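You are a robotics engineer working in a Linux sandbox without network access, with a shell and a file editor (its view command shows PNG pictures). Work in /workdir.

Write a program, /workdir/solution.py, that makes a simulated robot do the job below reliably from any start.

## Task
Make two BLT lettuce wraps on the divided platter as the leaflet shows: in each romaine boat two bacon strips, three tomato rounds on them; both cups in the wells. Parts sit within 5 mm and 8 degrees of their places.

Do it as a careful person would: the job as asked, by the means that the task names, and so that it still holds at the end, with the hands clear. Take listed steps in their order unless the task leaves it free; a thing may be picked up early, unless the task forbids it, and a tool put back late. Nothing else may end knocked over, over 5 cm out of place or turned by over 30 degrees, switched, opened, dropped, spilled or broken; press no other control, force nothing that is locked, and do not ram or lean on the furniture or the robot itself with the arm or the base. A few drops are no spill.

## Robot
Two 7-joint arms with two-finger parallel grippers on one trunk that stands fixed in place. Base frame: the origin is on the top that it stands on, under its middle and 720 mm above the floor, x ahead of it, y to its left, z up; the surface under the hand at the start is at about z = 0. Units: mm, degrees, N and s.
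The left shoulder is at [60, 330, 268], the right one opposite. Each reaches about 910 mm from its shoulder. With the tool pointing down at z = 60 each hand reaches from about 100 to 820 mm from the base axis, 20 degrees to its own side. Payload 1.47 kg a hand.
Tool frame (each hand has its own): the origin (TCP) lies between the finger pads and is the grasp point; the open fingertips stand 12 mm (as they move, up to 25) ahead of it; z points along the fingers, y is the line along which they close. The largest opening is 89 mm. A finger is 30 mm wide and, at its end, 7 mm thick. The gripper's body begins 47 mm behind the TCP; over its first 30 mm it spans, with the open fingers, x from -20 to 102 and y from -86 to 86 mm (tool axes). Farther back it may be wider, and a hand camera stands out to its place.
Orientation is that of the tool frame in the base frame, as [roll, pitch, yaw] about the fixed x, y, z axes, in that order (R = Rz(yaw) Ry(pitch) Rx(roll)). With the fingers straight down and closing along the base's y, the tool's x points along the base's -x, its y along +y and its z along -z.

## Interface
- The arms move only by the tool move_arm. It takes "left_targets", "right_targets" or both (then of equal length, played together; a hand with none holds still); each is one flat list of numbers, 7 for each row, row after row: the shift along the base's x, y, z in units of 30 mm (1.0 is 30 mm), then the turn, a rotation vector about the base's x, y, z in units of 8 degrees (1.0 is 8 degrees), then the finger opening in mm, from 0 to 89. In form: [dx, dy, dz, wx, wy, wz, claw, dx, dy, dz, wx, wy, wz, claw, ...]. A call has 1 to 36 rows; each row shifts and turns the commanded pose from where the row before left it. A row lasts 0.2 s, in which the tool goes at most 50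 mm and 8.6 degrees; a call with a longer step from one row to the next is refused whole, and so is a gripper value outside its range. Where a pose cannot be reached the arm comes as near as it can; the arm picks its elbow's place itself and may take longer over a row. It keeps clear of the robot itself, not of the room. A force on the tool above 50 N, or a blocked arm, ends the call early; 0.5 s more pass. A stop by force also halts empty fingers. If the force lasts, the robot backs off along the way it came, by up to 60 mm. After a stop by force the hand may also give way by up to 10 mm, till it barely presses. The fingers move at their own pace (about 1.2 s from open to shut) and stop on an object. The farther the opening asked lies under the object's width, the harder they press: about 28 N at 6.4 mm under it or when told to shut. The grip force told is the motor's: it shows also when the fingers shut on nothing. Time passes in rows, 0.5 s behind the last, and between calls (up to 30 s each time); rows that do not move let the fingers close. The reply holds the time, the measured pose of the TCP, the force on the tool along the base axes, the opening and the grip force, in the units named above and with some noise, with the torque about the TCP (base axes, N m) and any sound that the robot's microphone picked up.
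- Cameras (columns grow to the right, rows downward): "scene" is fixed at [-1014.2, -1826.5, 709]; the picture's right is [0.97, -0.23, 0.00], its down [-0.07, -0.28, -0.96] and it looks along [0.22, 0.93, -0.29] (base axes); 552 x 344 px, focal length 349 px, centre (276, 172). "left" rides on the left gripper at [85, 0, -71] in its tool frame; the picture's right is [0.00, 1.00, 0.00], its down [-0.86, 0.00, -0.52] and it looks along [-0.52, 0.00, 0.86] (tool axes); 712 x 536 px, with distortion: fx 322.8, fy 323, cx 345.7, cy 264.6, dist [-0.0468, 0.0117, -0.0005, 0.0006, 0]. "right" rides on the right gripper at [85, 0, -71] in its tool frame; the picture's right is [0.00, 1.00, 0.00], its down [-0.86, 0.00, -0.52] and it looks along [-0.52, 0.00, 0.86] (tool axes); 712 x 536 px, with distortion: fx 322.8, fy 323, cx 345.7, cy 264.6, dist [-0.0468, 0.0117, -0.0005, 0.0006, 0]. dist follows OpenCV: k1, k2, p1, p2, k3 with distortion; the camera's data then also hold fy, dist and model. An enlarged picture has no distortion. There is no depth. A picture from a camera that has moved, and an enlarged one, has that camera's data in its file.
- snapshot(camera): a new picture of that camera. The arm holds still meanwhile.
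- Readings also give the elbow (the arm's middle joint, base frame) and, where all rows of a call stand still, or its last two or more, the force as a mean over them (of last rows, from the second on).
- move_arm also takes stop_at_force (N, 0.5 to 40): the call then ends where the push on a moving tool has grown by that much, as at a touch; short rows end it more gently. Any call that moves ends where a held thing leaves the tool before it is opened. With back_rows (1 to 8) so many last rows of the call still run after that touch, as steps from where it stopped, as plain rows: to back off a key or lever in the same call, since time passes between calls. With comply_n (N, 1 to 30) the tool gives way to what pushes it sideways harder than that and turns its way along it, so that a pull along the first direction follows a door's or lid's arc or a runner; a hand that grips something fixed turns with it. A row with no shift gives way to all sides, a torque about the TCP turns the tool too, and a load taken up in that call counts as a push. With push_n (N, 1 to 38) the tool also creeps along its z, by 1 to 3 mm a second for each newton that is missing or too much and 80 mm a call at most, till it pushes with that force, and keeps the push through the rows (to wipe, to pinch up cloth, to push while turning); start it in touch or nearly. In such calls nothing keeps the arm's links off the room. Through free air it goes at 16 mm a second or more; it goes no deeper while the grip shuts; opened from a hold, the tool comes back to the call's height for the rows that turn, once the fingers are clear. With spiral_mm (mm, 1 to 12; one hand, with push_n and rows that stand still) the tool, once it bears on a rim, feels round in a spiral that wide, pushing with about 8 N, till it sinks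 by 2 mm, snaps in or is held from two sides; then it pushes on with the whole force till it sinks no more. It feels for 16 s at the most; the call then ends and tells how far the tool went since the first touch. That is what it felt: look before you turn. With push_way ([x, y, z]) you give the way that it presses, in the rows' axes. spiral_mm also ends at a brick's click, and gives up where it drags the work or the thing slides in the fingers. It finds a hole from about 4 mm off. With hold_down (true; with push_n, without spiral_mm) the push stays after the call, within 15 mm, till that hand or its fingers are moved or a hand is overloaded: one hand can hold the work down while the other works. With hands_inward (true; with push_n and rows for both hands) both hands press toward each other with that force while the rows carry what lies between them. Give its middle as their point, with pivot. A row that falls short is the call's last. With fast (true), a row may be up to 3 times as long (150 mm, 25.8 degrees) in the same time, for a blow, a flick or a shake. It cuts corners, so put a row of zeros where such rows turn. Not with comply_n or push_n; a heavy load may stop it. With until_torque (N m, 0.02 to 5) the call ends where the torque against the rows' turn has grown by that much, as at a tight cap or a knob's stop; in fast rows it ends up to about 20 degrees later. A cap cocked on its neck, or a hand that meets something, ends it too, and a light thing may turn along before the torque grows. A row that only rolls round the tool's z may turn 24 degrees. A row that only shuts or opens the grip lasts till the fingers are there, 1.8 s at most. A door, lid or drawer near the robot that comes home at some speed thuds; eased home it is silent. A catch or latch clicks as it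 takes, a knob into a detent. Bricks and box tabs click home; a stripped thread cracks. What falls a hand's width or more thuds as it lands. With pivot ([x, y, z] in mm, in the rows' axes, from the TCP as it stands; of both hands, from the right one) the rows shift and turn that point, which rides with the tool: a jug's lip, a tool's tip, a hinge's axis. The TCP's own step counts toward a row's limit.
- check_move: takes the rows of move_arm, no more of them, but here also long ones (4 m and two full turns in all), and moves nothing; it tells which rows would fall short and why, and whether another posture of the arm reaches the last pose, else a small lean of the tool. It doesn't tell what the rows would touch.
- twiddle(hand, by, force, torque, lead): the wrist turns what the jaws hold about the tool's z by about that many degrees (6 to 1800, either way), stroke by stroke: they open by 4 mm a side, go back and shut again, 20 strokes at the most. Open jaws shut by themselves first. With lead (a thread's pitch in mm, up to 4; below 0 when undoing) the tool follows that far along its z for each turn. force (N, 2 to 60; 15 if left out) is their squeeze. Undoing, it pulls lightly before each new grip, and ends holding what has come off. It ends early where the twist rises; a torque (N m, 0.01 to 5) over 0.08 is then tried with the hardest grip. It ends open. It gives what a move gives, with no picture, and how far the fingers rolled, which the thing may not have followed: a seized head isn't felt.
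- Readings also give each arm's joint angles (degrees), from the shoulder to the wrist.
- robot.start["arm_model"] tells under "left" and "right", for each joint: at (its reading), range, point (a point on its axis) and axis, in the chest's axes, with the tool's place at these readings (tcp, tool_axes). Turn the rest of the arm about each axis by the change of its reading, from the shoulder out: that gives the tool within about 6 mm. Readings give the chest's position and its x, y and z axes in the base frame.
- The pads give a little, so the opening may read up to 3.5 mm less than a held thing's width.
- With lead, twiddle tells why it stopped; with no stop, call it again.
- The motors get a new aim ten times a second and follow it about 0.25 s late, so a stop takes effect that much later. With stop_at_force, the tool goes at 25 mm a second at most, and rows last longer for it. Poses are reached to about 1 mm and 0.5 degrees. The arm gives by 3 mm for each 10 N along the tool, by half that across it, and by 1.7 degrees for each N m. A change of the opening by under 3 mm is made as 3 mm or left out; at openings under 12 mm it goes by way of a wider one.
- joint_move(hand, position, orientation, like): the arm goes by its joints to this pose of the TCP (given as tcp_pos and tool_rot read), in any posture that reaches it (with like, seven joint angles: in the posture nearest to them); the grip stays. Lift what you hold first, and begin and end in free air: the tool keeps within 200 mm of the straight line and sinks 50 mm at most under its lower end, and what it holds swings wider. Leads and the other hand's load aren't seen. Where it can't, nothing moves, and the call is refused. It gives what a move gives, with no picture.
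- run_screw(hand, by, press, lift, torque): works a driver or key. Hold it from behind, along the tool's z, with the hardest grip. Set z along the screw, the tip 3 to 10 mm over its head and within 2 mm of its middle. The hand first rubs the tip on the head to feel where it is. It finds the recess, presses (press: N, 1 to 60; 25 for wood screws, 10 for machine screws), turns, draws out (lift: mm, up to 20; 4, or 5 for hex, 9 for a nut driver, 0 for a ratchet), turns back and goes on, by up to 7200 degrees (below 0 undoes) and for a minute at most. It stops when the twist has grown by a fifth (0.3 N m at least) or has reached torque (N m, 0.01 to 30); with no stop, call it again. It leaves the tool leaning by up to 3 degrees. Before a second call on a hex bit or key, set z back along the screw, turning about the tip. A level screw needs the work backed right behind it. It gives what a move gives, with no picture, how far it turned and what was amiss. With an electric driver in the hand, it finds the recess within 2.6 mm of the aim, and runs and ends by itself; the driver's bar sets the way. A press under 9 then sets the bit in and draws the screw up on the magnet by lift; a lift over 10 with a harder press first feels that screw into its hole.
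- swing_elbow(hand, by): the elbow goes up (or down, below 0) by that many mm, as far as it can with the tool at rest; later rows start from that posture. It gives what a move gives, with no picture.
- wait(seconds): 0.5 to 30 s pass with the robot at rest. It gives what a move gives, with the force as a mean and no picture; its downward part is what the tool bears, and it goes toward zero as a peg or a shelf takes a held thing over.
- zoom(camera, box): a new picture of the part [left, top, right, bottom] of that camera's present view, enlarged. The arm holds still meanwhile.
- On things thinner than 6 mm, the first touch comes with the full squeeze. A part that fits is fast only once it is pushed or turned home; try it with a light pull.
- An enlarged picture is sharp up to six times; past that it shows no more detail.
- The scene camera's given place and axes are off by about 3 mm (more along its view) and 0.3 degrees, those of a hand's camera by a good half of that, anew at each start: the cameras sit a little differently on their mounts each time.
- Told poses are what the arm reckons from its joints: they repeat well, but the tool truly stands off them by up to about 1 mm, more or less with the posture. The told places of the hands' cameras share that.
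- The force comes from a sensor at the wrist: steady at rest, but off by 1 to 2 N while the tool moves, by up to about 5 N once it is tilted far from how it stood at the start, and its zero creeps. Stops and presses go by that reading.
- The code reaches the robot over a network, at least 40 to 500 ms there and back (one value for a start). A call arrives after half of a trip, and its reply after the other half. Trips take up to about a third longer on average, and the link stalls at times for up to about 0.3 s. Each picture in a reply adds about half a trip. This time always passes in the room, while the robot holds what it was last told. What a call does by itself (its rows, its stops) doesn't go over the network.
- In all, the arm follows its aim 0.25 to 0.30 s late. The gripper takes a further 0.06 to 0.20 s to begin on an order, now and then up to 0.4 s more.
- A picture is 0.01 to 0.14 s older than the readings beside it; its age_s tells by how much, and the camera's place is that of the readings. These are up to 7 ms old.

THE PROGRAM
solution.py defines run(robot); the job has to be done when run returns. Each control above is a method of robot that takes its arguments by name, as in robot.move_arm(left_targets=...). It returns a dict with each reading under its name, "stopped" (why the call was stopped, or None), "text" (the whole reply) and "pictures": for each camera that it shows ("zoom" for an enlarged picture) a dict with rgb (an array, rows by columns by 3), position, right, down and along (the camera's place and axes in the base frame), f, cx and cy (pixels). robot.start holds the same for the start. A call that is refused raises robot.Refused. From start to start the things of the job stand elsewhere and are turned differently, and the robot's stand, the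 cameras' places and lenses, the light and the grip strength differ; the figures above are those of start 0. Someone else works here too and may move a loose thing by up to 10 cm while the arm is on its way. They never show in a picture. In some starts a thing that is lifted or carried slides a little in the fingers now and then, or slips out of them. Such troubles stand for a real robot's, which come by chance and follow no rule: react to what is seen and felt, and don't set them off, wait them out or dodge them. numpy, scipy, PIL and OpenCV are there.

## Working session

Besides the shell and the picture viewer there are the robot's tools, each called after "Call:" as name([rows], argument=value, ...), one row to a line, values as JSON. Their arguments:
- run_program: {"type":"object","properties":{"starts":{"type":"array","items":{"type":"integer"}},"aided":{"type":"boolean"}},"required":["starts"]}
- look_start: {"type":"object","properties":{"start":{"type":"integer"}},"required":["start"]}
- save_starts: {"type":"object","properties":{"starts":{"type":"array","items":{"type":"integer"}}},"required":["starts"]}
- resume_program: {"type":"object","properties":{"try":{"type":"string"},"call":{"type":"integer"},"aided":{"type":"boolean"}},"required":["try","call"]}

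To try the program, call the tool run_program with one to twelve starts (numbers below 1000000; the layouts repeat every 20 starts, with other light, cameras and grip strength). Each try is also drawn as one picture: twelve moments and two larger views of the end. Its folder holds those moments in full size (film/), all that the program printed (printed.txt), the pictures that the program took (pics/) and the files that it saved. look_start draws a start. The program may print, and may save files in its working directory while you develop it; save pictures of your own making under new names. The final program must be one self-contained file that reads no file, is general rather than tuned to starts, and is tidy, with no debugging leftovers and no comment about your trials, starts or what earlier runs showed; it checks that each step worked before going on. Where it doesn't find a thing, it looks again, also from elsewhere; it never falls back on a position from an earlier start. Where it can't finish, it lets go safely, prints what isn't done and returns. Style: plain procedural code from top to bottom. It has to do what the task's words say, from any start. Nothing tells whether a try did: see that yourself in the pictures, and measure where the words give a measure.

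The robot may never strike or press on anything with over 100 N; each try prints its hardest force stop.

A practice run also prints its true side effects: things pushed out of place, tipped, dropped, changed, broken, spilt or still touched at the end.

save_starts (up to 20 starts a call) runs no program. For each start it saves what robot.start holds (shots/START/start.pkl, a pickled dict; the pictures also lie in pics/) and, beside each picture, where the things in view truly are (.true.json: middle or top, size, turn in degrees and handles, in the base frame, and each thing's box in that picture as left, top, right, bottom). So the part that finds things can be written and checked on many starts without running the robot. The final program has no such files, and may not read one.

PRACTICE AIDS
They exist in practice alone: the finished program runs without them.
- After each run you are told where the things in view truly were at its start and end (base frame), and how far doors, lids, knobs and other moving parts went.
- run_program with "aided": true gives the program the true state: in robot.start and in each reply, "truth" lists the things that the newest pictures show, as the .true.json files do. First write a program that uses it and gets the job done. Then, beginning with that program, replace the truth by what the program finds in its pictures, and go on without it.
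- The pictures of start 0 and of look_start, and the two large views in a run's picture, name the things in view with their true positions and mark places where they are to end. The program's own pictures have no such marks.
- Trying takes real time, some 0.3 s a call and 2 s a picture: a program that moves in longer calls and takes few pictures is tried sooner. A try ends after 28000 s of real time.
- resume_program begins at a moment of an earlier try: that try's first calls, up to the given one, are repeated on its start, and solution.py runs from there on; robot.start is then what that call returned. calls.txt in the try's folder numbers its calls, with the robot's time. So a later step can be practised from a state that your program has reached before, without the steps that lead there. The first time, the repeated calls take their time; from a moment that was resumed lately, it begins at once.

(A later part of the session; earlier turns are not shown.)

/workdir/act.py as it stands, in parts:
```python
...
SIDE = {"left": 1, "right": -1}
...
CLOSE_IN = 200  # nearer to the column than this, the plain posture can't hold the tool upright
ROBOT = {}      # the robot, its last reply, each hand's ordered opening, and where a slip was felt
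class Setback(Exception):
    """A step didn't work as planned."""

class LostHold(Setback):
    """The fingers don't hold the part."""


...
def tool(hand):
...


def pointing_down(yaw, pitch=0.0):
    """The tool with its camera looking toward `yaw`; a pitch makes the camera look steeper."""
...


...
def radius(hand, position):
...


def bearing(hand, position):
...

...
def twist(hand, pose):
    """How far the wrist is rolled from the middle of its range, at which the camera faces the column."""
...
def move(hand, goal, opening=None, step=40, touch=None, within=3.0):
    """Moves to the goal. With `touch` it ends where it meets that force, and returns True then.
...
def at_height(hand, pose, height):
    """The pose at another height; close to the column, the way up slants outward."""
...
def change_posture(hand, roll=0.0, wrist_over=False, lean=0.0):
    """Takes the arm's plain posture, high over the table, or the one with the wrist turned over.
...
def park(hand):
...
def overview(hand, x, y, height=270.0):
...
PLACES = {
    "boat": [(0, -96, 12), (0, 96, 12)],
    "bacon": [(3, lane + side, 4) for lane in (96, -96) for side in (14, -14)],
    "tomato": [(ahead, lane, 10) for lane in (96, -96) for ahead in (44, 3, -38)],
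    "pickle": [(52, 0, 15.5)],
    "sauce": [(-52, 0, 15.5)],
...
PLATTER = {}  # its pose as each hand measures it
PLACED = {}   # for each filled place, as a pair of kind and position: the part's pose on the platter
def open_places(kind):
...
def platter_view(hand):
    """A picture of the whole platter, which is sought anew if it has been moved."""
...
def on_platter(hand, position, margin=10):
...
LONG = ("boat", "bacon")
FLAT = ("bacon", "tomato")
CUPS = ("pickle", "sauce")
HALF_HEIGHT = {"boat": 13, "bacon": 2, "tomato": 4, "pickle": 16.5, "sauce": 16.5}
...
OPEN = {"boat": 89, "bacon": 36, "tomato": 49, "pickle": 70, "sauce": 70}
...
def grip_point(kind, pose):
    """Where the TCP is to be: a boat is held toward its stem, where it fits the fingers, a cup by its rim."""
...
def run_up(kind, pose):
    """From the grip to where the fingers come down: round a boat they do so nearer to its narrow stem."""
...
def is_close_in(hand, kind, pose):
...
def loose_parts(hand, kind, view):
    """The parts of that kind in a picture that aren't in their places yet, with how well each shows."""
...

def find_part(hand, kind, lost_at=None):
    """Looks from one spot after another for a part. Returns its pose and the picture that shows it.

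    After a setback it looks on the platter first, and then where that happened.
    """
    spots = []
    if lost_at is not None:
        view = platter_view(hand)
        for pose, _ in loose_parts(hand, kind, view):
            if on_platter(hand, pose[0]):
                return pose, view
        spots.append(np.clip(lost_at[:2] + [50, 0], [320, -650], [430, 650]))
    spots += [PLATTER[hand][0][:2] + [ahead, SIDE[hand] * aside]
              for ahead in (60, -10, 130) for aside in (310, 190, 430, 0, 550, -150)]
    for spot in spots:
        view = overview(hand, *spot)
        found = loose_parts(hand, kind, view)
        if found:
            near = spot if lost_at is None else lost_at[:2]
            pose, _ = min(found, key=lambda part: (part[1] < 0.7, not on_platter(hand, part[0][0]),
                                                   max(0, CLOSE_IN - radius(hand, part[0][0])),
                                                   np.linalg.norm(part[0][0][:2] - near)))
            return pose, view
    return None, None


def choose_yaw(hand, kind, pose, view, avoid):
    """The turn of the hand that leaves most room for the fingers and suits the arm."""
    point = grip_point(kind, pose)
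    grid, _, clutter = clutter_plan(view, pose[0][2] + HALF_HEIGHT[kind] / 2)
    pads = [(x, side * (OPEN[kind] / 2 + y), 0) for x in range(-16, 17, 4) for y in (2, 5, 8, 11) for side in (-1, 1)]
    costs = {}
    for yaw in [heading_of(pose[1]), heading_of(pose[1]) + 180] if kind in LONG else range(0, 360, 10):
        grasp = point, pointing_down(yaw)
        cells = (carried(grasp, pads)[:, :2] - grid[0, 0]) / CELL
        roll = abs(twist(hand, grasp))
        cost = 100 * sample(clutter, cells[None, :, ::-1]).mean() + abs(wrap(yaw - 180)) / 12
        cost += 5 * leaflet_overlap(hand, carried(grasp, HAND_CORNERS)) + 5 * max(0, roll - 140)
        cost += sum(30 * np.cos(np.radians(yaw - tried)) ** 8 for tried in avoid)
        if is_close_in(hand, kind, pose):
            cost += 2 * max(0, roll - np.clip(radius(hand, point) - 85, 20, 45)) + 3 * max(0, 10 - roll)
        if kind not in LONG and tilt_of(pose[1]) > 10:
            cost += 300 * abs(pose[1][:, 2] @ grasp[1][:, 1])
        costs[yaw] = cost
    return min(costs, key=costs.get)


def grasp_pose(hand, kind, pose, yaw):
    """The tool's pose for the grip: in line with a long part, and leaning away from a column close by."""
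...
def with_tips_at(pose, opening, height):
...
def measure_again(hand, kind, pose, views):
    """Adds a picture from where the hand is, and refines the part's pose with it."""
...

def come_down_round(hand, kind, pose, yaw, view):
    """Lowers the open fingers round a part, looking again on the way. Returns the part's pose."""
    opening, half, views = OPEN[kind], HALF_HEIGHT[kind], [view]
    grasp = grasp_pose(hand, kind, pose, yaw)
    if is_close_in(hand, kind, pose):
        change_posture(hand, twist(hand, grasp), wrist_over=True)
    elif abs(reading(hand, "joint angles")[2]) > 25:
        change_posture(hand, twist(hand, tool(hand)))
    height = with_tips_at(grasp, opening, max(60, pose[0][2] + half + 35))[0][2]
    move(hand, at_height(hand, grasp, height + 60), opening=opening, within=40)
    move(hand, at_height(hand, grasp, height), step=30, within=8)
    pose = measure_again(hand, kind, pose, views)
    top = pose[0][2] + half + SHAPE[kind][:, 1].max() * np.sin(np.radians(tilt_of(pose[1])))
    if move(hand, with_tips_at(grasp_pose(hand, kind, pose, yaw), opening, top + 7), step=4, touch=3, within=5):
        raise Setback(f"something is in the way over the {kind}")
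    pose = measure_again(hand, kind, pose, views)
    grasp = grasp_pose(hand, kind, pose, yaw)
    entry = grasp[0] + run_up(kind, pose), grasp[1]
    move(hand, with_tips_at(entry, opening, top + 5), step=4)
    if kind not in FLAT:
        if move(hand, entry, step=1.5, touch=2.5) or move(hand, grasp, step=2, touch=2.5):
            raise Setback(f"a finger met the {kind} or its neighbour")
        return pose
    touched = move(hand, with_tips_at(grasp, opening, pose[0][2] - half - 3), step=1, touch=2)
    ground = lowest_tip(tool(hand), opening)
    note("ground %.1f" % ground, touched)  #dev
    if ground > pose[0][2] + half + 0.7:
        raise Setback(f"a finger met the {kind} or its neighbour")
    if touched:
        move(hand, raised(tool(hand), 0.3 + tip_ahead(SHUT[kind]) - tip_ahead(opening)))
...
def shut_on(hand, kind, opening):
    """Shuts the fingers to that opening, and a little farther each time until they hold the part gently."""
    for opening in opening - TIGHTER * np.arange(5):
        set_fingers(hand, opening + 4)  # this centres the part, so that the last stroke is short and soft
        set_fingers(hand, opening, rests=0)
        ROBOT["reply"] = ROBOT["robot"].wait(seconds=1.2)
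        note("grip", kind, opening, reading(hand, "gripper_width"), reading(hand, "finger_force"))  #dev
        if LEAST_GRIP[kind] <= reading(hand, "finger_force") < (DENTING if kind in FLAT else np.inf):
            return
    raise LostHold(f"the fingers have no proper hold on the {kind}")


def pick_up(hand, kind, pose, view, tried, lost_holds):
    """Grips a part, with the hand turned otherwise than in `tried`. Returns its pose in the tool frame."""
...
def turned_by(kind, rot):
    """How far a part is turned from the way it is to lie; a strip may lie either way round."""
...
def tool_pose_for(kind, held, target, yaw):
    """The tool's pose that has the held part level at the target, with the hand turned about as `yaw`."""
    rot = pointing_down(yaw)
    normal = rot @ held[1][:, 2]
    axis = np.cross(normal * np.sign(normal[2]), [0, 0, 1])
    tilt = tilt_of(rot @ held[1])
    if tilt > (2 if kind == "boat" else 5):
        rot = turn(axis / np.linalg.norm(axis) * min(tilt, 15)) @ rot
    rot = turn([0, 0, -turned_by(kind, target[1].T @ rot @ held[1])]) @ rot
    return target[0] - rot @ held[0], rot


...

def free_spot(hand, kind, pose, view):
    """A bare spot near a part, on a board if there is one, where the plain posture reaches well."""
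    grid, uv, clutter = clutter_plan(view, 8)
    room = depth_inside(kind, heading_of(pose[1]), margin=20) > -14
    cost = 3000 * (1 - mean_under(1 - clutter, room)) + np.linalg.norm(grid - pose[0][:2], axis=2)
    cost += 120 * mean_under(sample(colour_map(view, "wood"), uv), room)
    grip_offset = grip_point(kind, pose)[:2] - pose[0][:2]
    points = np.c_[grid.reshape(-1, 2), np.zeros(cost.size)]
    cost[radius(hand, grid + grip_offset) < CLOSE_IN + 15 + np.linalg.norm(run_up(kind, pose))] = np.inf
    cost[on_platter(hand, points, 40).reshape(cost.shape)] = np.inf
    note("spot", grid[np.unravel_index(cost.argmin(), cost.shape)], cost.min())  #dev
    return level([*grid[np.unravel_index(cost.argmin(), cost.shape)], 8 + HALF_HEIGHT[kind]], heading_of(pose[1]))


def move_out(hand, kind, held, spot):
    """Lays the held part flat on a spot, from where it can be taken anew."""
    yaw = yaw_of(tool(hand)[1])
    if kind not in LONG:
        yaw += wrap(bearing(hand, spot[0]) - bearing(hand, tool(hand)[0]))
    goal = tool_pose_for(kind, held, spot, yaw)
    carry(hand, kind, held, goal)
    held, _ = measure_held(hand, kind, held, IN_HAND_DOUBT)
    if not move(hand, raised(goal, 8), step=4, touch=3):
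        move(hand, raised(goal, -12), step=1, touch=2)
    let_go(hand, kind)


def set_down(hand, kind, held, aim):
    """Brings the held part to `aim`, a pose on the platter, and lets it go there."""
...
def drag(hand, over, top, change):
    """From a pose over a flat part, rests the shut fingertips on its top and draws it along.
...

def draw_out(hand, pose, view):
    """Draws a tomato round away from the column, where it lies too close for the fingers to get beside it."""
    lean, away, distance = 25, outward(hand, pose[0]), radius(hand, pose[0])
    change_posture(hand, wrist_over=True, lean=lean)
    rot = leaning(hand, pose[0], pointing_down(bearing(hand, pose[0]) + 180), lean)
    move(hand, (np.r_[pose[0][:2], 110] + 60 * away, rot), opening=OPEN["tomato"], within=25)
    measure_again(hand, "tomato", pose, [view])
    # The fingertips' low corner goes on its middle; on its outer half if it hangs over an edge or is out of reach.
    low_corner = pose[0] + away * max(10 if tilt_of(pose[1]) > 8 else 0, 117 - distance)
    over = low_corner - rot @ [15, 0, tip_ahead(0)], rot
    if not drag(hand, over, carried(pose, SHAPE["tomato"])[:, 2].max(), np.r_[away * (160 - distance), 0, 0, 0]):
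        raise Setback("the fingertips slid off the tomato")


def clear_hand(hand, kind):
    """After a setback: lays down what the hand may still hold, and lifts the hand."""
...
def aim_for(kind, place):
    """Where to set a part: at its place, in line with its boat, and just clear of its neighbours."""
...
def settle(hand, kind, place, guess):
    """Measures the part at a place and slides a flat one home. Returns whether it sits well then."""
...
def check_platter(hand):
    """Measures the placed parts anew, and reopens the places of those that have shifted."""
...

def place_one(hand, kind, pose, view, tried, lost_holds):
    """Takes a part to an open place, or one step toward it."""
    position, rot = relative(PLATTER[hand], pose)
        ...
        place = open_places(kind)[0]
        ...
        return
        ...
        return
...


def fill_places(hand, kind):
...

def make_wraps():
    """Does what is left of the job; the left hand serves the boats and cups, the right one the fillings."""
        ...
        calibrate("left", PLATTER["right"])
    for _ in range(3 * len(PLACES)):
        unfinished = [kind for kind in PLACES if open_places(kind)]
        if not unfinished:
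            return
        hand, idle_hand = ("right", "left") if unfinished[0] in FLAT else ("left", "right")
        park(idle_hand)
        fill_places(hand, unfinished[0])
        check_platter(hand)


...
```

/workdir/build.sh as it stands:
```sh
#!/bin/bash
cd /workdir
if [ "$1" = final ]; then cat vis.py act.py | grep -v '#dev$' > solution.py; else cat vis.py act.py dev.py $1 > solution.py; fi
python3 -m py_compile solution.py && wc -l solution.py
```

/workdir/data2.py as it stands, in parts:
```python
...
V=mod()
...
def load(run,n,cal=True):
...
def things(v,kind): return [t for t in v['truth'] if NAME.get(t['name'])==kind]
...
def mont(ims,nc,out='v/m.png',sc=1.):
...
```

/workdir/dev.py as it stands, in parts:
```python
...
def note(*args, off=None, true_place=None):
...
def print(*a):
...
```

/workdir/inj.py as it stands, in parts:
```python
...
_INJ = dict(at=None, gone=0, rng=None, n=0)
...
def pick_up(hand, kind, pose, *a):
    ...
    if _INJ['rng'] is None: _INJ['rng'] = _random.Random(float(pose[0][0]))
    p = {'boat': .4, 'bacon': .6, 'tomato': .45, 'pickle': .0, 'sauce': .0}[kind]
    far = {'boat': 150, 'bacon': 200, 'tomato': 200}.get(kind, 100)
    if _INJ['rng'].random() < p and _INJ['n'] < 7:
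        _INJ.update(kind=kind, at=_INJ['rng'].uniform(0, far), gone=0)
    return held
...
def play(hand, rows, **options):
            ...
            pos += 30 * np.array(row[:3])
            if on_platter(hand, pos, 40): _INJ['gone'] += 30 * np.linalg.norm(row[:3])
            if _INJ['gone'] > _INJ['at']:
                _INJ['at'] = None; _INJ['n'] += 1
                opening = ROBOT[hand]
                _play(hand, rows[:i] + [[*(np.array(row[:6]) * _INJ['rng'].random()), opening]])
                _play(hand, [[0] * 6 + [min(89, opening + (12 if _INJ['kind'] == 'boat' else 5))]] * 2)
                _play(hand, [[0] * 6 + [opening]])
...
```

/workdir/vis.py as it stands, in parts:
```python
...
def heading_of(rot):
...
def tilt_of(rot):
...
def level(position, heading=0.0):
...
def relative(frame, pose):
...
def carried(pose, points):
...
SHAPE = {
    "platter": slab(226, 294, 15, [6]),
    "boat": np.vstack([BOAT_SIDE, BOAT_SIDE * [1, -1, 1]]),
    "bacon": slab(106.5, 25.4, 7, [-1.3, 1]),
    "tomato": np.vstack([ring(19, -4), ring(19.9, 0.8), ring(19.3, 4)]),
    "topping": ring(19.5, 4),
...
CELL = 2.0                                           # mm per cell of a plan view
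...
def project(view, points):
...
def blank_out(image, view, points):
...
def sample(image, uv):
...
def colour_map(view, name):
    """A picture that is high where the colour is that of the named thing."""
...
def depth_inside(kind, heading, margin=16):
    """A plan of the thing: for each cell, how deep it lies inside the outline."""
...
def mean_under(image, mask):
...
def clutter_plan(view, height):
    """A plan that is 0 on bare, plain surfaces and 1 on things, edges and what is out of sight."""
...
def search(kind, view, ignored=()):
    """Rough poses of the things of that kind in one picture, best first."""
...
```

View /workdir/v/m.png

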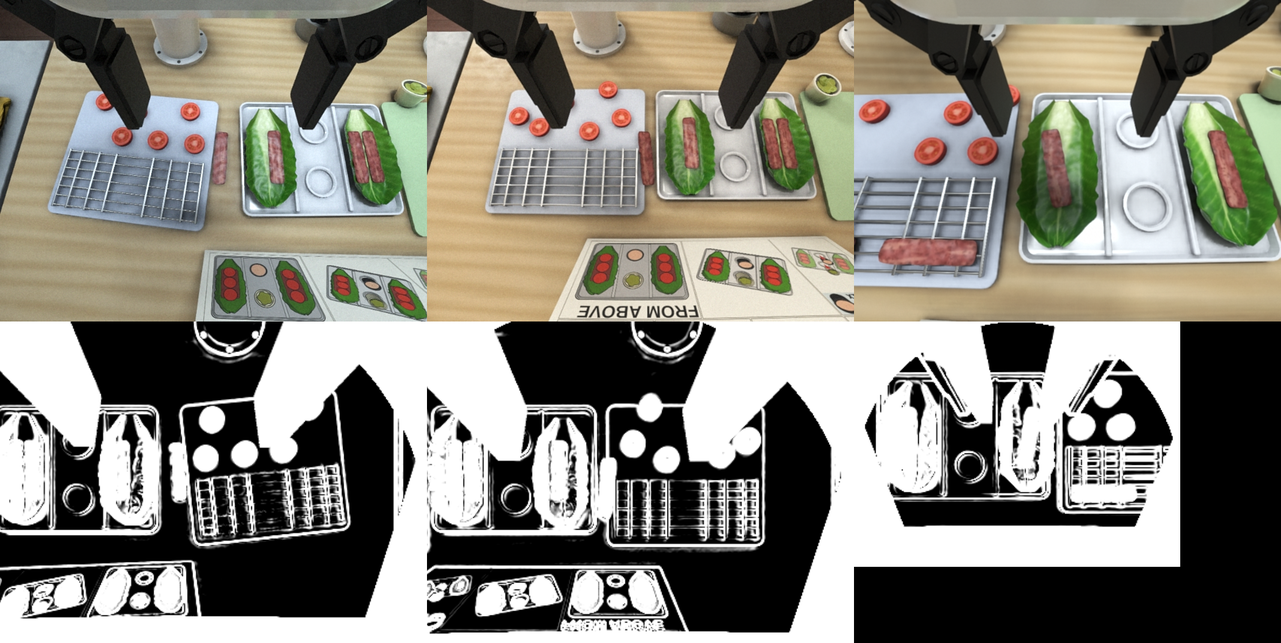

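```bash
cd /workdir && python3 - <<'E'
s=open('act.py').read()
def rep(a,b,n=1):
    global s
    assert s.count(a)==n,(a,s.count(a))
    s=s.replace(a,b)
rep('''class LostHold(Setback):
    """The fingers don't hold the part."""
''','''class NoGrip(Setback):
    """The fingers didn't get round the part."""


class LostHold(Setback):
    """The part slipped in the fingers, or out of them."""
''')
# approach split off
rep('''def come_down_round(hand, kind, pose, yaw, view):
    """Lowers the open fingers round a part, looking again on the way. Returns the part's pose."""
    opening, half, views = OPEN[kind], HALF_HEIGHT[kind], [view]
    grasp = grasp_pose(hand, kind, pose, yaw)
''','''def come_over(hand, kind, pose, yaw, views):
    """Brings the open fingers over a part, in a posture that reaches it. Returns its pose as seen from there."""
    grasp = grasp_pose(hand, kind, pose, yaw)
''')
rep('''    height = with_tips_at(grasp, opening, max(60, pose[0][2] + half + 35))[0][2]
    move(hand, at_height(hand, grasp, height + 60), opening=opening, within=40)
    move(hand, at_height(hand, grasp, height), step=30, within=8)
    pose = measure_again(hand, kind, pose, views)
''','''    height = with_tips_at(grasp, OPEN[kind], max(60, pose[0][2] + HALF_HEIGHT[kind] + 35))[0][2]
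    move(hand, at_height(hand, grasp, height + 60), opening=OPEN[kind], within=40)
    move(hand, at_height(hand, grasp, height), step=30, within=8)
    return measure_again(hand, kind, pose, views)


def come_down_round(hand, kind, pose, yaw, view):
    """Lowers the open fingers round a part, looking again on the way. Returns the part's pose."""
    opening, half, views = OPEN[kind], HALF_HEIGHT[kind], [view]
    pose = come_over(hand, kind, pose, yaw, views)
''')
rep('raise Setback(f"something is in the way','raise NoGrip(f"something is in the way')
rep('raise Setback(f"a finger met','raise NoGrip(f"a finger met',2)
rep('raise LostHold(f"the fingers have no proper','raise NoGrip(f"the fingers have no proper')
# tilted cups: camera looks into the mouth
rep('''            cost += 300 * abs(pose[1][:, 2] @ grasp[1][:, 1])
''','''            cost += 300 * abs(pose[1][:, 2] @ grasp[1][:, 1])
        if kind in CUPS and tilt_of(pose[1]) > 25:  # the camera must see into its mouth
            cost -= 300 * pose[1][:, 2] @ grasp[1][:, 0]
''')
rep('min(tilt, 15)) @ rot','min(tilt, 35 if kind in CUPS else 15)) @ rot')
a=s.index('def free_spot'); b=s.index('def move_out')
s=s[:a]+'''def spot_costs(hand, kind, pose, view):
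    """A plan round a part: how ill each cell suits it and the fingers beside it, and the clutter under it there."""
    grid, uv, clutter = clutter_plan(view, 8)
    elsewhere = np.ones_like(view["free"])
    blank_out(elsewhere, view, carried(pose, SHAPE[kind] + 4 * np.sign(SHAPE[kind]) * [1, 1, 0]))
    clear = 1 - clutter * sample(elsewhere, uv)
    grip_offset = grip_point(kind, pose)[:2] - pose[0][:2]
    depth = depth_inside(kind, heading_of(pose[1]), margin=26)
    fingers = (depth < 0) & (depth > -22)
    if kind in LONG:
        cells = CELL * (np.moveaxis(np.indices(depth.shape), 0, 2) - len(depth) // 2)
        fingers &= abs((cells - grip_offset - run_up(kind, pose)[:2] / 2) @ pose[1][:2, 0]) < 28
    cost = 2000 * (1 - mean_under(clear, depth > -8)) + 1000 * (1 - mean_under(clear, fingers))
    cost += np.linalg.norm(grid - pose[0][:2], axis=2)
    reach = radius(hand, grid + grip_offset) - np.linalg.norm(run_up(kind, pose))
    return grid, uv, cost, reach, 1 - mean_under(clear, depth > 0)


def free_spot(hand, kind, pose, view):
    """A bare spot near a part, on a board if there is one, where the plain posture reaches well."""
    grid, uv, cost, reach, _ = spot_costs(hand, kind, pose, view)
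    cost += 120 * mean_under(sample(colour_map(view, "wood"), uv), depth_inside(kind, heading_of(pose[1])) > -14)
    points = np.c_[grid.reshape(-1, 2), np.zeros(cost.size)]
    cost[(reach < CLOSE_IN + 15) | on_platter(hand, points, 40).reshape(cost.shape)] = np.inf
    note("spot", grid[np.unravel_index(cost.argmin(), cost.shape)], cost.min())  #dev
    return level([*grid[np.unravel_index(cost.argmin(), cost.shape)], 8 + HALF_HEIGHT[kind]], heading_of(pose[1]))


def way_to_room(hand, kind, pose, view):
    """The shift that takes a part, over few edges, to where the fingers have room beside it."""
    grid, _, cost, reach, under = spot_costs(hand, kind, pose, view)
    shifts = grid - pose[0][:2]
    lengths = np.linalg.norm(shifts, axis=2)
    for part in np.linspace(0.05, 1, 20):
        cost += 1.5 * lengths * sample(under, (pose[0][:2] + part * shifts - grid[0, 0])[..., ::-1] / CELL)
    cost[(reach < 140) | (lengths < 8)] = np.inf
    note("room", shifts[np.unravel_index(cost.argmin(), cost.shape)], cost.min())  #dev
    return shifts[np.unravel_index(cost.argmin(), cost.shape)]


'''+s[b:]
rep('''def draw_out(''','''def make_room(hand, kind, pose, view):
    """Draws a part away from what hinders the fingers; a boat is drawn by its floor."""
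    yaw = choose_yaw(hand, kind, pose, view, [])
    pose = come_over(hand, kind, pose, yaw, [view])
    shift = way_to_room(hand, kind, pose, view)
    if radius(hand, pose[0][:2] + shift) < CLOSE_IN and not is_close_in(hand, kind, pose):
        change_posture(hand, twist(hand, tool(hand)), wrist_over=True)
    top = pose[0][2] + (-10 if kind == "boat" else HALF_HEIGHT[kind])
    drag(hand, (pose[0], pointing_down(yaw)), top, np.r_[shift, 0, 0, 0, 0])


def draw_out(''')
a=s.index('def place_one'); b=s.index('def make_wraps')
s=s[:a]+'''def place_one(hand, kind, pose, view, tried, setbacks):
    """Takes a part to an open place, or one step toward it."""
    position, rot = relative(PLATTER[hand], pose)
    places = open_places(kind) if kind in FLAT else open_places(kind)[:1]
    place = min(places, key=lambda place: np.linalg.norm(position[:2] - place[:2]))
    if np.linalg.norm(position[:2] - place[:2]) > 25 or abs(turned_by(kind, rot)) > 20:
        place = places[0]
    elif settle(hand, kind, place, level([*position[:2], place[2]], turned_by(kind, rot))):
        return
    if kind == "tomato" and radius(hand, pose[0]) < 130 and len(tried) % 3 < 2:
        tried.append(bearing(hand, pose[0]))
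        draw_out(hand, pose, view)
        return
    if kind not in CUPS and setbacks[-2:] == [NoGrip, NoGrip]:
        setbacks.append(Setback)
        make_room(hand, kind, pose, view)
        return
    held = pick_up(hand, kind, pose, view, tried, setbacks.count(LostHold))
    aslant = kind not in LONG and tilt_of(tool(hand)[1] @ held[1]) > (25 if on_platter(hand, pose[0]) else 10)
    if is_close_in(hand, kind, pose) or aslant:
        move_out(hand, kind, held, free_spot(hand, kind, pose, view))
        return
    aim = aim_for(kind, place)
    set_down(hand, kind, held, aim)
    if not settle(hand, kind, place, aim):
        raise Setback(f"the {kind} doesn't sit in its place")


def fill_place(hand, kind):
    """Fills one more place of that kind. Returns whether that went without a setback."""
    count, last_at, tried, setbacks = len(PLACED), None, [], []
    for _ in range(14):
        pose, view = find_part(hand, kind, last_at, bool(setbacks))
        if pose is None:
            raise Setback(f"no more {kind} is to be seen")
        ROBOT["slip"] = None
        try:
            place_one(hand, kind, pose, view, tried, setbacks)
            last_at, tried = tool(hand)[0], []
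        except Setback as setback:
            print(f"{kind}: {setback}")
            last_at = tool(hand)[0] if ROBOT["slip"] is None else ROBOT["slip"]
            setbacks.append(type(setback))
            clear_hand(hand, kind)
        if len(PLACED) > count:
            return not setbacks
    raise Setback(f"too many setbacks with the {kind}")


'''+s[b:]
rep('''    for _ in range(3 * len(PLACES)):
        unfinished = [kind for kind in PLACES if open_places(kind)]
        if not unfinished:
            return
        hand, idle_hand = ("right", "left") if unfinished[0] in FLAT else ("left", "right")
        park(idle_hand)
        fill_places(hand, unfinished[0])
        check_platter(hand)
''','''    for _ in range(2 * sum(map(len, PLACES.values()))):
        kind = next((kind for kind in PLACES if open_places(kind)), None)
        if kind is None:
            return
        hand, idle_hand = ("right", "left") if kind in FLAT else ("left", "right")
        park(idle_hand)
        if not fill_place(hand, kind) or not open_places(kind):
            check_platter(hand)
''')
rep('''def find_part(hand, kind, lost_at=None):
    """Looks from one spot after another for a part. Returns its pose and the picture that shows it.

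    After a setback it looks on the platter first, and then where that happened.
    """
    spots = []
    if lost_at is not None:
        view = platter_view(hand)
        for pose, _ in loose_parts(hand, kind, view):
            if on_platter(hand, pose[0]):
                return pose, view
        spots.append(np.clip(lost_at[:2] + [50, 0], [320, -650], [430, 650]))
    spots += [PLATTER[hand][0][:2] + [ahead, SIDE[hand] * aside]
              for ahead in (60, -10, 130) for aside in (310, 190, 430, 0, 550, -150)]
    for spot in spots:
        view = overview(hand, *spot)
        found = loose_parts(hand, kind, view)
        if found:
            near = spot if lost_at is None else lost_at[:2]
''','''def find_part(hand, kind, last_at, after_setback):
    """Looks from one spot after another for a part. Returns its pose and the picture that shows it.

    After a setback it looks on the platter first; then it looks where the part last was.
    """
    if after_setback:
        view = platter_view(hand)
        for pose, _ in loose_parts(hand, kind, view):
            if on_platter(hand, pose[0]):
                return pose, view
    spots = [] if last_at is None else [np.clip(last_at[:2] + [50, 0], [320, -650], [430, 650])]
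    spots += [PLATTER[hand][0][:2] + [ahead, SIDE[hand] * aside]
              for ahead in (60, -10, 130) for aside in (310, 190, 430, 0, 550, -150)]
    for spot in spots:
        view = overview(hand, *spot)
        found = loose_parts(hand, kind, view)
        if found:
            near = spot if last_at is None else last_at[:2]
''')
open('act.py','w').write(s)
E
./build.sh; python3 - <<'E'
from data2 import *
import re
def picks(run,kind):
    return [(int(m.group(1)),np.array(m.group(2).split(),float),float(m.group(3))) for m in re.finditer(r'#(\d+) PICK %s \[(.*?)\] h(-?\d+)'%kind,open(f'runs/{run}/log.txt').read())]
ims=[]
for run,kind,i,f in (('047_start250','bacon',-3,0),('047_start256','bacon',-3,0),('047_start259','boat',-3,0),('047_start247','boat',-3,0),('047_start259','boat',1,1),('047_start253','pickle',1,1)):
    n,p,h=picks(run,kind)[i]
    v=load(run,n); t=min(things(v,kind),key=lambda t:np.linalg.norm(t['centre']-p)); pose=V.level(t['centre'],h); hand=v['hand']
    goal=V.free_spot(hand,kind,pose,v) if f else V.level(pose[0]+[*V.way_to_room(hand,kind,pose,v),0],h)
    print(run,kind,pose[0],goal[0].round())
    im=v['rgb'].copy()
    for P,c in ((pose,(0,255,255)),(goal,(255,0,255))):
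        cv2.polylines(im,[cv2.convexHull(V.project(v,V.carried(P,V.SHAPE[kind])).astype(np.int32))],True,c,2)
    ims.append(np.ascontiguousarray(im[::-1,::-1]))
mont(ims,3,sc=0.6)
E
```

```text
1252 solution.py
047_start250 bacon [ 337. -237.    2.] [ 346. -234.    2.]
047_start256 bacon [ 369. -217.    8.] [ 360. -234.    8.]
047_start259 boat [341. 260.  21.] [342. 272.  21.]
047_start247 boat [348. 212.  25.] [346. 203.  25.]
047_start259 boat [285. 367.  20.] [350. 267.  21.]
047_start253 pickle [294. 109.  26.] [272. 156.  24.]
```

View /workdir/v/m.png

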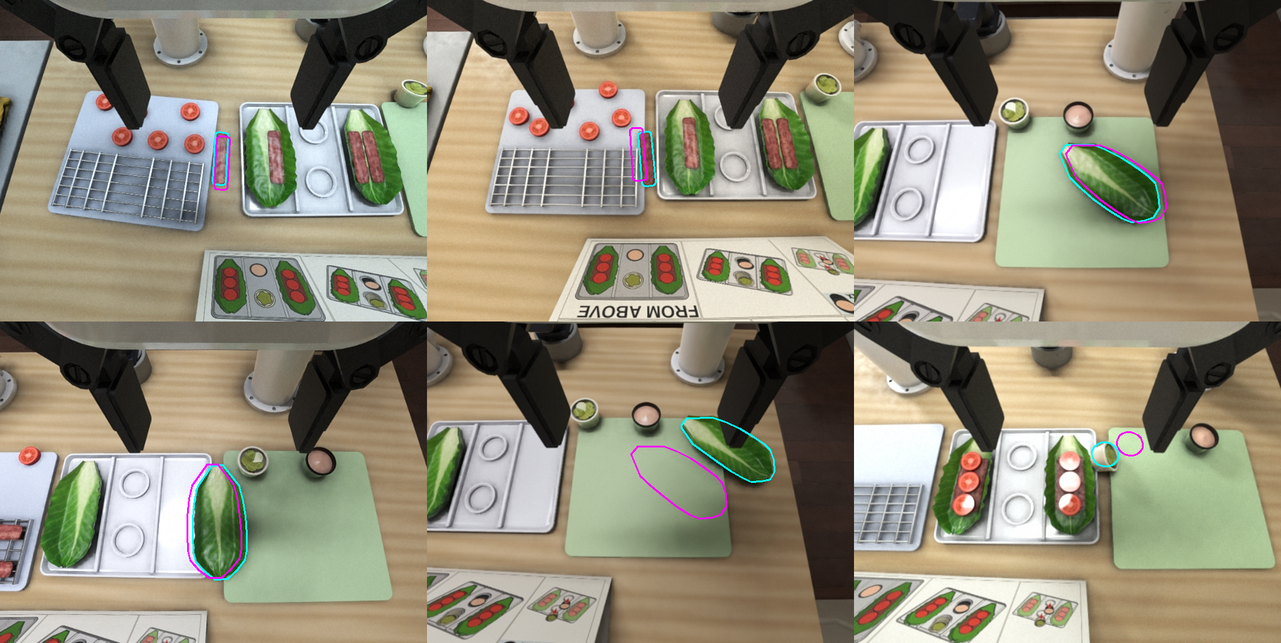

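```bash
cd /workdir && python3 - <<'E'
s=open('act.py').read()
def rep(a,b,n=1):
    global s
    assert s.count(a)==n,(a,s.count(a))
    s=s.replace(a,b)
rep("cost = 2000 * (1 - mean_under(clear, depth > -8)) + 1000 * (1 - mean_under(clear, fingers))","cost = 2000 * (2 - mean_under(clear, depth > -8) - mean_under(clear, fingers))")
rep("cost += 1.5 * lengths *","cost += 0.7 * lengths *")
rep("(lengths < 8)","(lengths < (20 if kind == \"boat\" else 8))")
open('act.py','w').write(s)
E
cat > t1.py <<'E'
from data2 import *
import re
def picks(run,kind):
    return [(int(m.group(1)),np.array(m.group(2).split(),float),float(m.group(3))) for m in re.finditer(r'#(\d+) PICK %s \[(.*?)\] h(-?\d+)'%kind,open(f'runs/{run}/log.txt').read())]
ims=[]
for run,kind,i,f in (('047_start250','bacon',-3,0),('047_start256','bacon',-3,0),('047_start259','boat',-3,0),('047_start247','boat',-3,0),('047_start259','boat',1,1),('047_start253','pickle',1,1)):
    n,p,h=picks(run,kind)[i]
    v=load(run,n); t=min(things(v,kind),key=lambda t:np.linalg.norm(t['centre']-p)); pose=V.level(t['centre'],h); hand=v['hand']
    goal=V.free_spot(hand,kind,pose,v) if f else V.level(pose[0]+[*V.way_to_room(hand,kind,pose,v),0],h)
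    print(run,kind,pose[0],goal[0].round())
    im=v['rgb'].copy()
    for P,c in ((pose,(0,255,255)),(goal,(255,0,255))):
        cv2.polylines(im,[cv2.convexHull(V.project(v,V.carried(P,V.SHAPE[kind])).astype(np.int32))],True,c,2)
    ims.append(np.ascontiguousarray(im[::-1,::-1]))
mont(ims,3,sc=0.6)
E
python3 t1.py
# compare free_spot old/new on all earlier staging decisions
python3 - <<'E'
from data2 import *
import re,glob
for f in sorted(glob.glob('runs/046_*/log.txt')+glob.glob('runs/030_*/log.txt')):
    run=f.split('/')[1]; last=None
    for l in open(f):
        m=re.search(r'#(\d+) PICK (\w+) \[(.*?)\] h(-?\d+)',l)
        if m: last=m
        m=re.search(r' spot \[(.*?)\] (.*)',l)
        if m:
            v=load(run,int(last.group(1))); kind=last.group(2); pose=V.level(np.array(last.group(3).split(),float),float(last.group(4)))
            g=V.free_spot(v['hand'],kind,pose,v); old=np.array(m.group(1).split(),float)
            d=np.linalg.norm(g[0][:2]-old)
            if d>12: print(run,last.group(1),kind,pose[0][:2].round(),old.round(),g[0][:2].round())
            else: print('.',end='')
E
```

```text
047_start250 bacon [ 337. -237.    2.] [ 162. -208.    2.]
047_start256 bacon [ 369. -217.    8.] [ 342. -236.    8.]
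047_start259 boat [341. 260.  21.] [350. 242.  21.]
047_start247 boat [348. 212.  25.] [342. 193.  25.]
047_start259 boat [285. 367.  20.] [350. 267.  21.]
047_start253 pickle [294. 109.  26.] [326. 184.  24.]
030_start201 66 tomato [ 235. -233.] [ 270. -281.] [ 264. -261.]
030_start201 71 tomato [ 195. -476.] [ 252. -462.] [ 242. -450.]
030_start201 83 tomato [ 201. -292.] [ 272. -366.] [ 262. -404.]
030_start201 129 pickle [158. 203.] [212. 161.] [236. 203.]
030_start201 142 sauce [198. 299.] [272. 297.] [260. 249.]
030_start202 74 tomato [ 224. -270.] [ 282. -268.] [ 266. -268.]
030_start202 86 tomato [ 217. -332.] [ 276. -334.] [ 274. -352.]
.030_start207 82 tomato [ 247. -306.] [ 292. -344.] [ 262. -253.]
030_start207 94 tomato [ 238. -372.] [ 292. -345.] [ 290. -327.]
030_start207 115 pickle [247. 272.] [322. 263.] [330. 273.]
....030_start211 92 tomato [ 214. -300.] [ 276. -308.] [ 276. -326.]
030_start211 113 sauce [213. 291.] [256. 233.] [244. 217.]
030_start214 73 tomato [ 209. -221.] [ 274. -237.] [ 294. -243.]
.030_start214 97 tomato [ 216. -415.] [ 276. -432.] [ 290. -416.]
.030_start214 128 sauce [206. 309.] [276. 292.] [268. 260.]
.......046_start221 66 tomato [ 234. -233.] [ 270. -283.] [ 264. -261.]
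.046_start221 83 tomato [ 198. -292.] [ 268. -385.] [ 260. -409.]
.046_start221 118 pickle [156. 204.] [210. 162.] [234. 202.]
046_start221 131 sauce [196. 299.] [270. 285.] [262. 253.]
.046_start222 100 tomato [ 216. -333.] [ 276. -333.] [ 274. -361.]
.046_start224 80 tomato [ 212. -424.] [ 252. -464.] [ 260. -446.]
..046_start224 125 sauce [222. 309.] [260. 249.] [276. 253.]
046_start227 80 tomato [ 247. -307.] [ 306. -307.] [ 296. -331.]
.046_start227 105 pickle [245. 272.] [282. 338.] [296. 338.]
.046_start228 87 tomato [ 205. -459.] [ 264. -475.] [ 258. -415.]
....046_start231 113 sauce [215. 292.] [266. 243.] [246. 221.]
.........046_start238 8 boat [316. 243.] [456. 312.] [316. 202.]
..046_start238 95 tomato [ 201. -299.] [ 270. -284.] [ 264. -398.]
046_start238 102 tomato [ 199. -393.] [ 258. -414.] [ 252. -428.]
..
```

```bash
cd /workdir && python3 - <<'E'
s=open('inj.py').read()
s=s.replace("{'boat': .4, 'bacon': .6, 'tomato': .45, 'pickle': .0, 'sauce': .0}","{'boat': .6, 'bacon': .0, 'tomato': .15, 'pickle': .65, 'sauce': .65}")
s=s.replace("far = {'boat': 150, 'bacon': 200, 'tomato': 200}.get(kind, 100)","far = np.linalg.norm(pose[0][:2] - carried(PLATTER[hand], open_places(kind)[0])[:2]) + 80")
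s=s.replace("and _INJ['n'] < 7:","and _INJ.get(kind, 0) < (3 if kind == 'boat' else 2):")
s=s.replace("uniform(0, far)","uniform(80, max(90, far))")
s=s.replace("if on_platter(hand, pos, 40): _INJ['gone']","_INJ['gone']")
s=s.replace("_INJ['n'] += 1","_INJ[_INJ['kind']] = _INJ.get(_INJ['kind'], 0) + 1")
s=s.replace("(12 if _INJ['kind'] == 'boat' else 5)","(5 if _INJ['kind'] in FLAT else 12)")
open('inj.py','w').write(s)
E
./build.sh inj.py
```

```text
1284 solution.py
```

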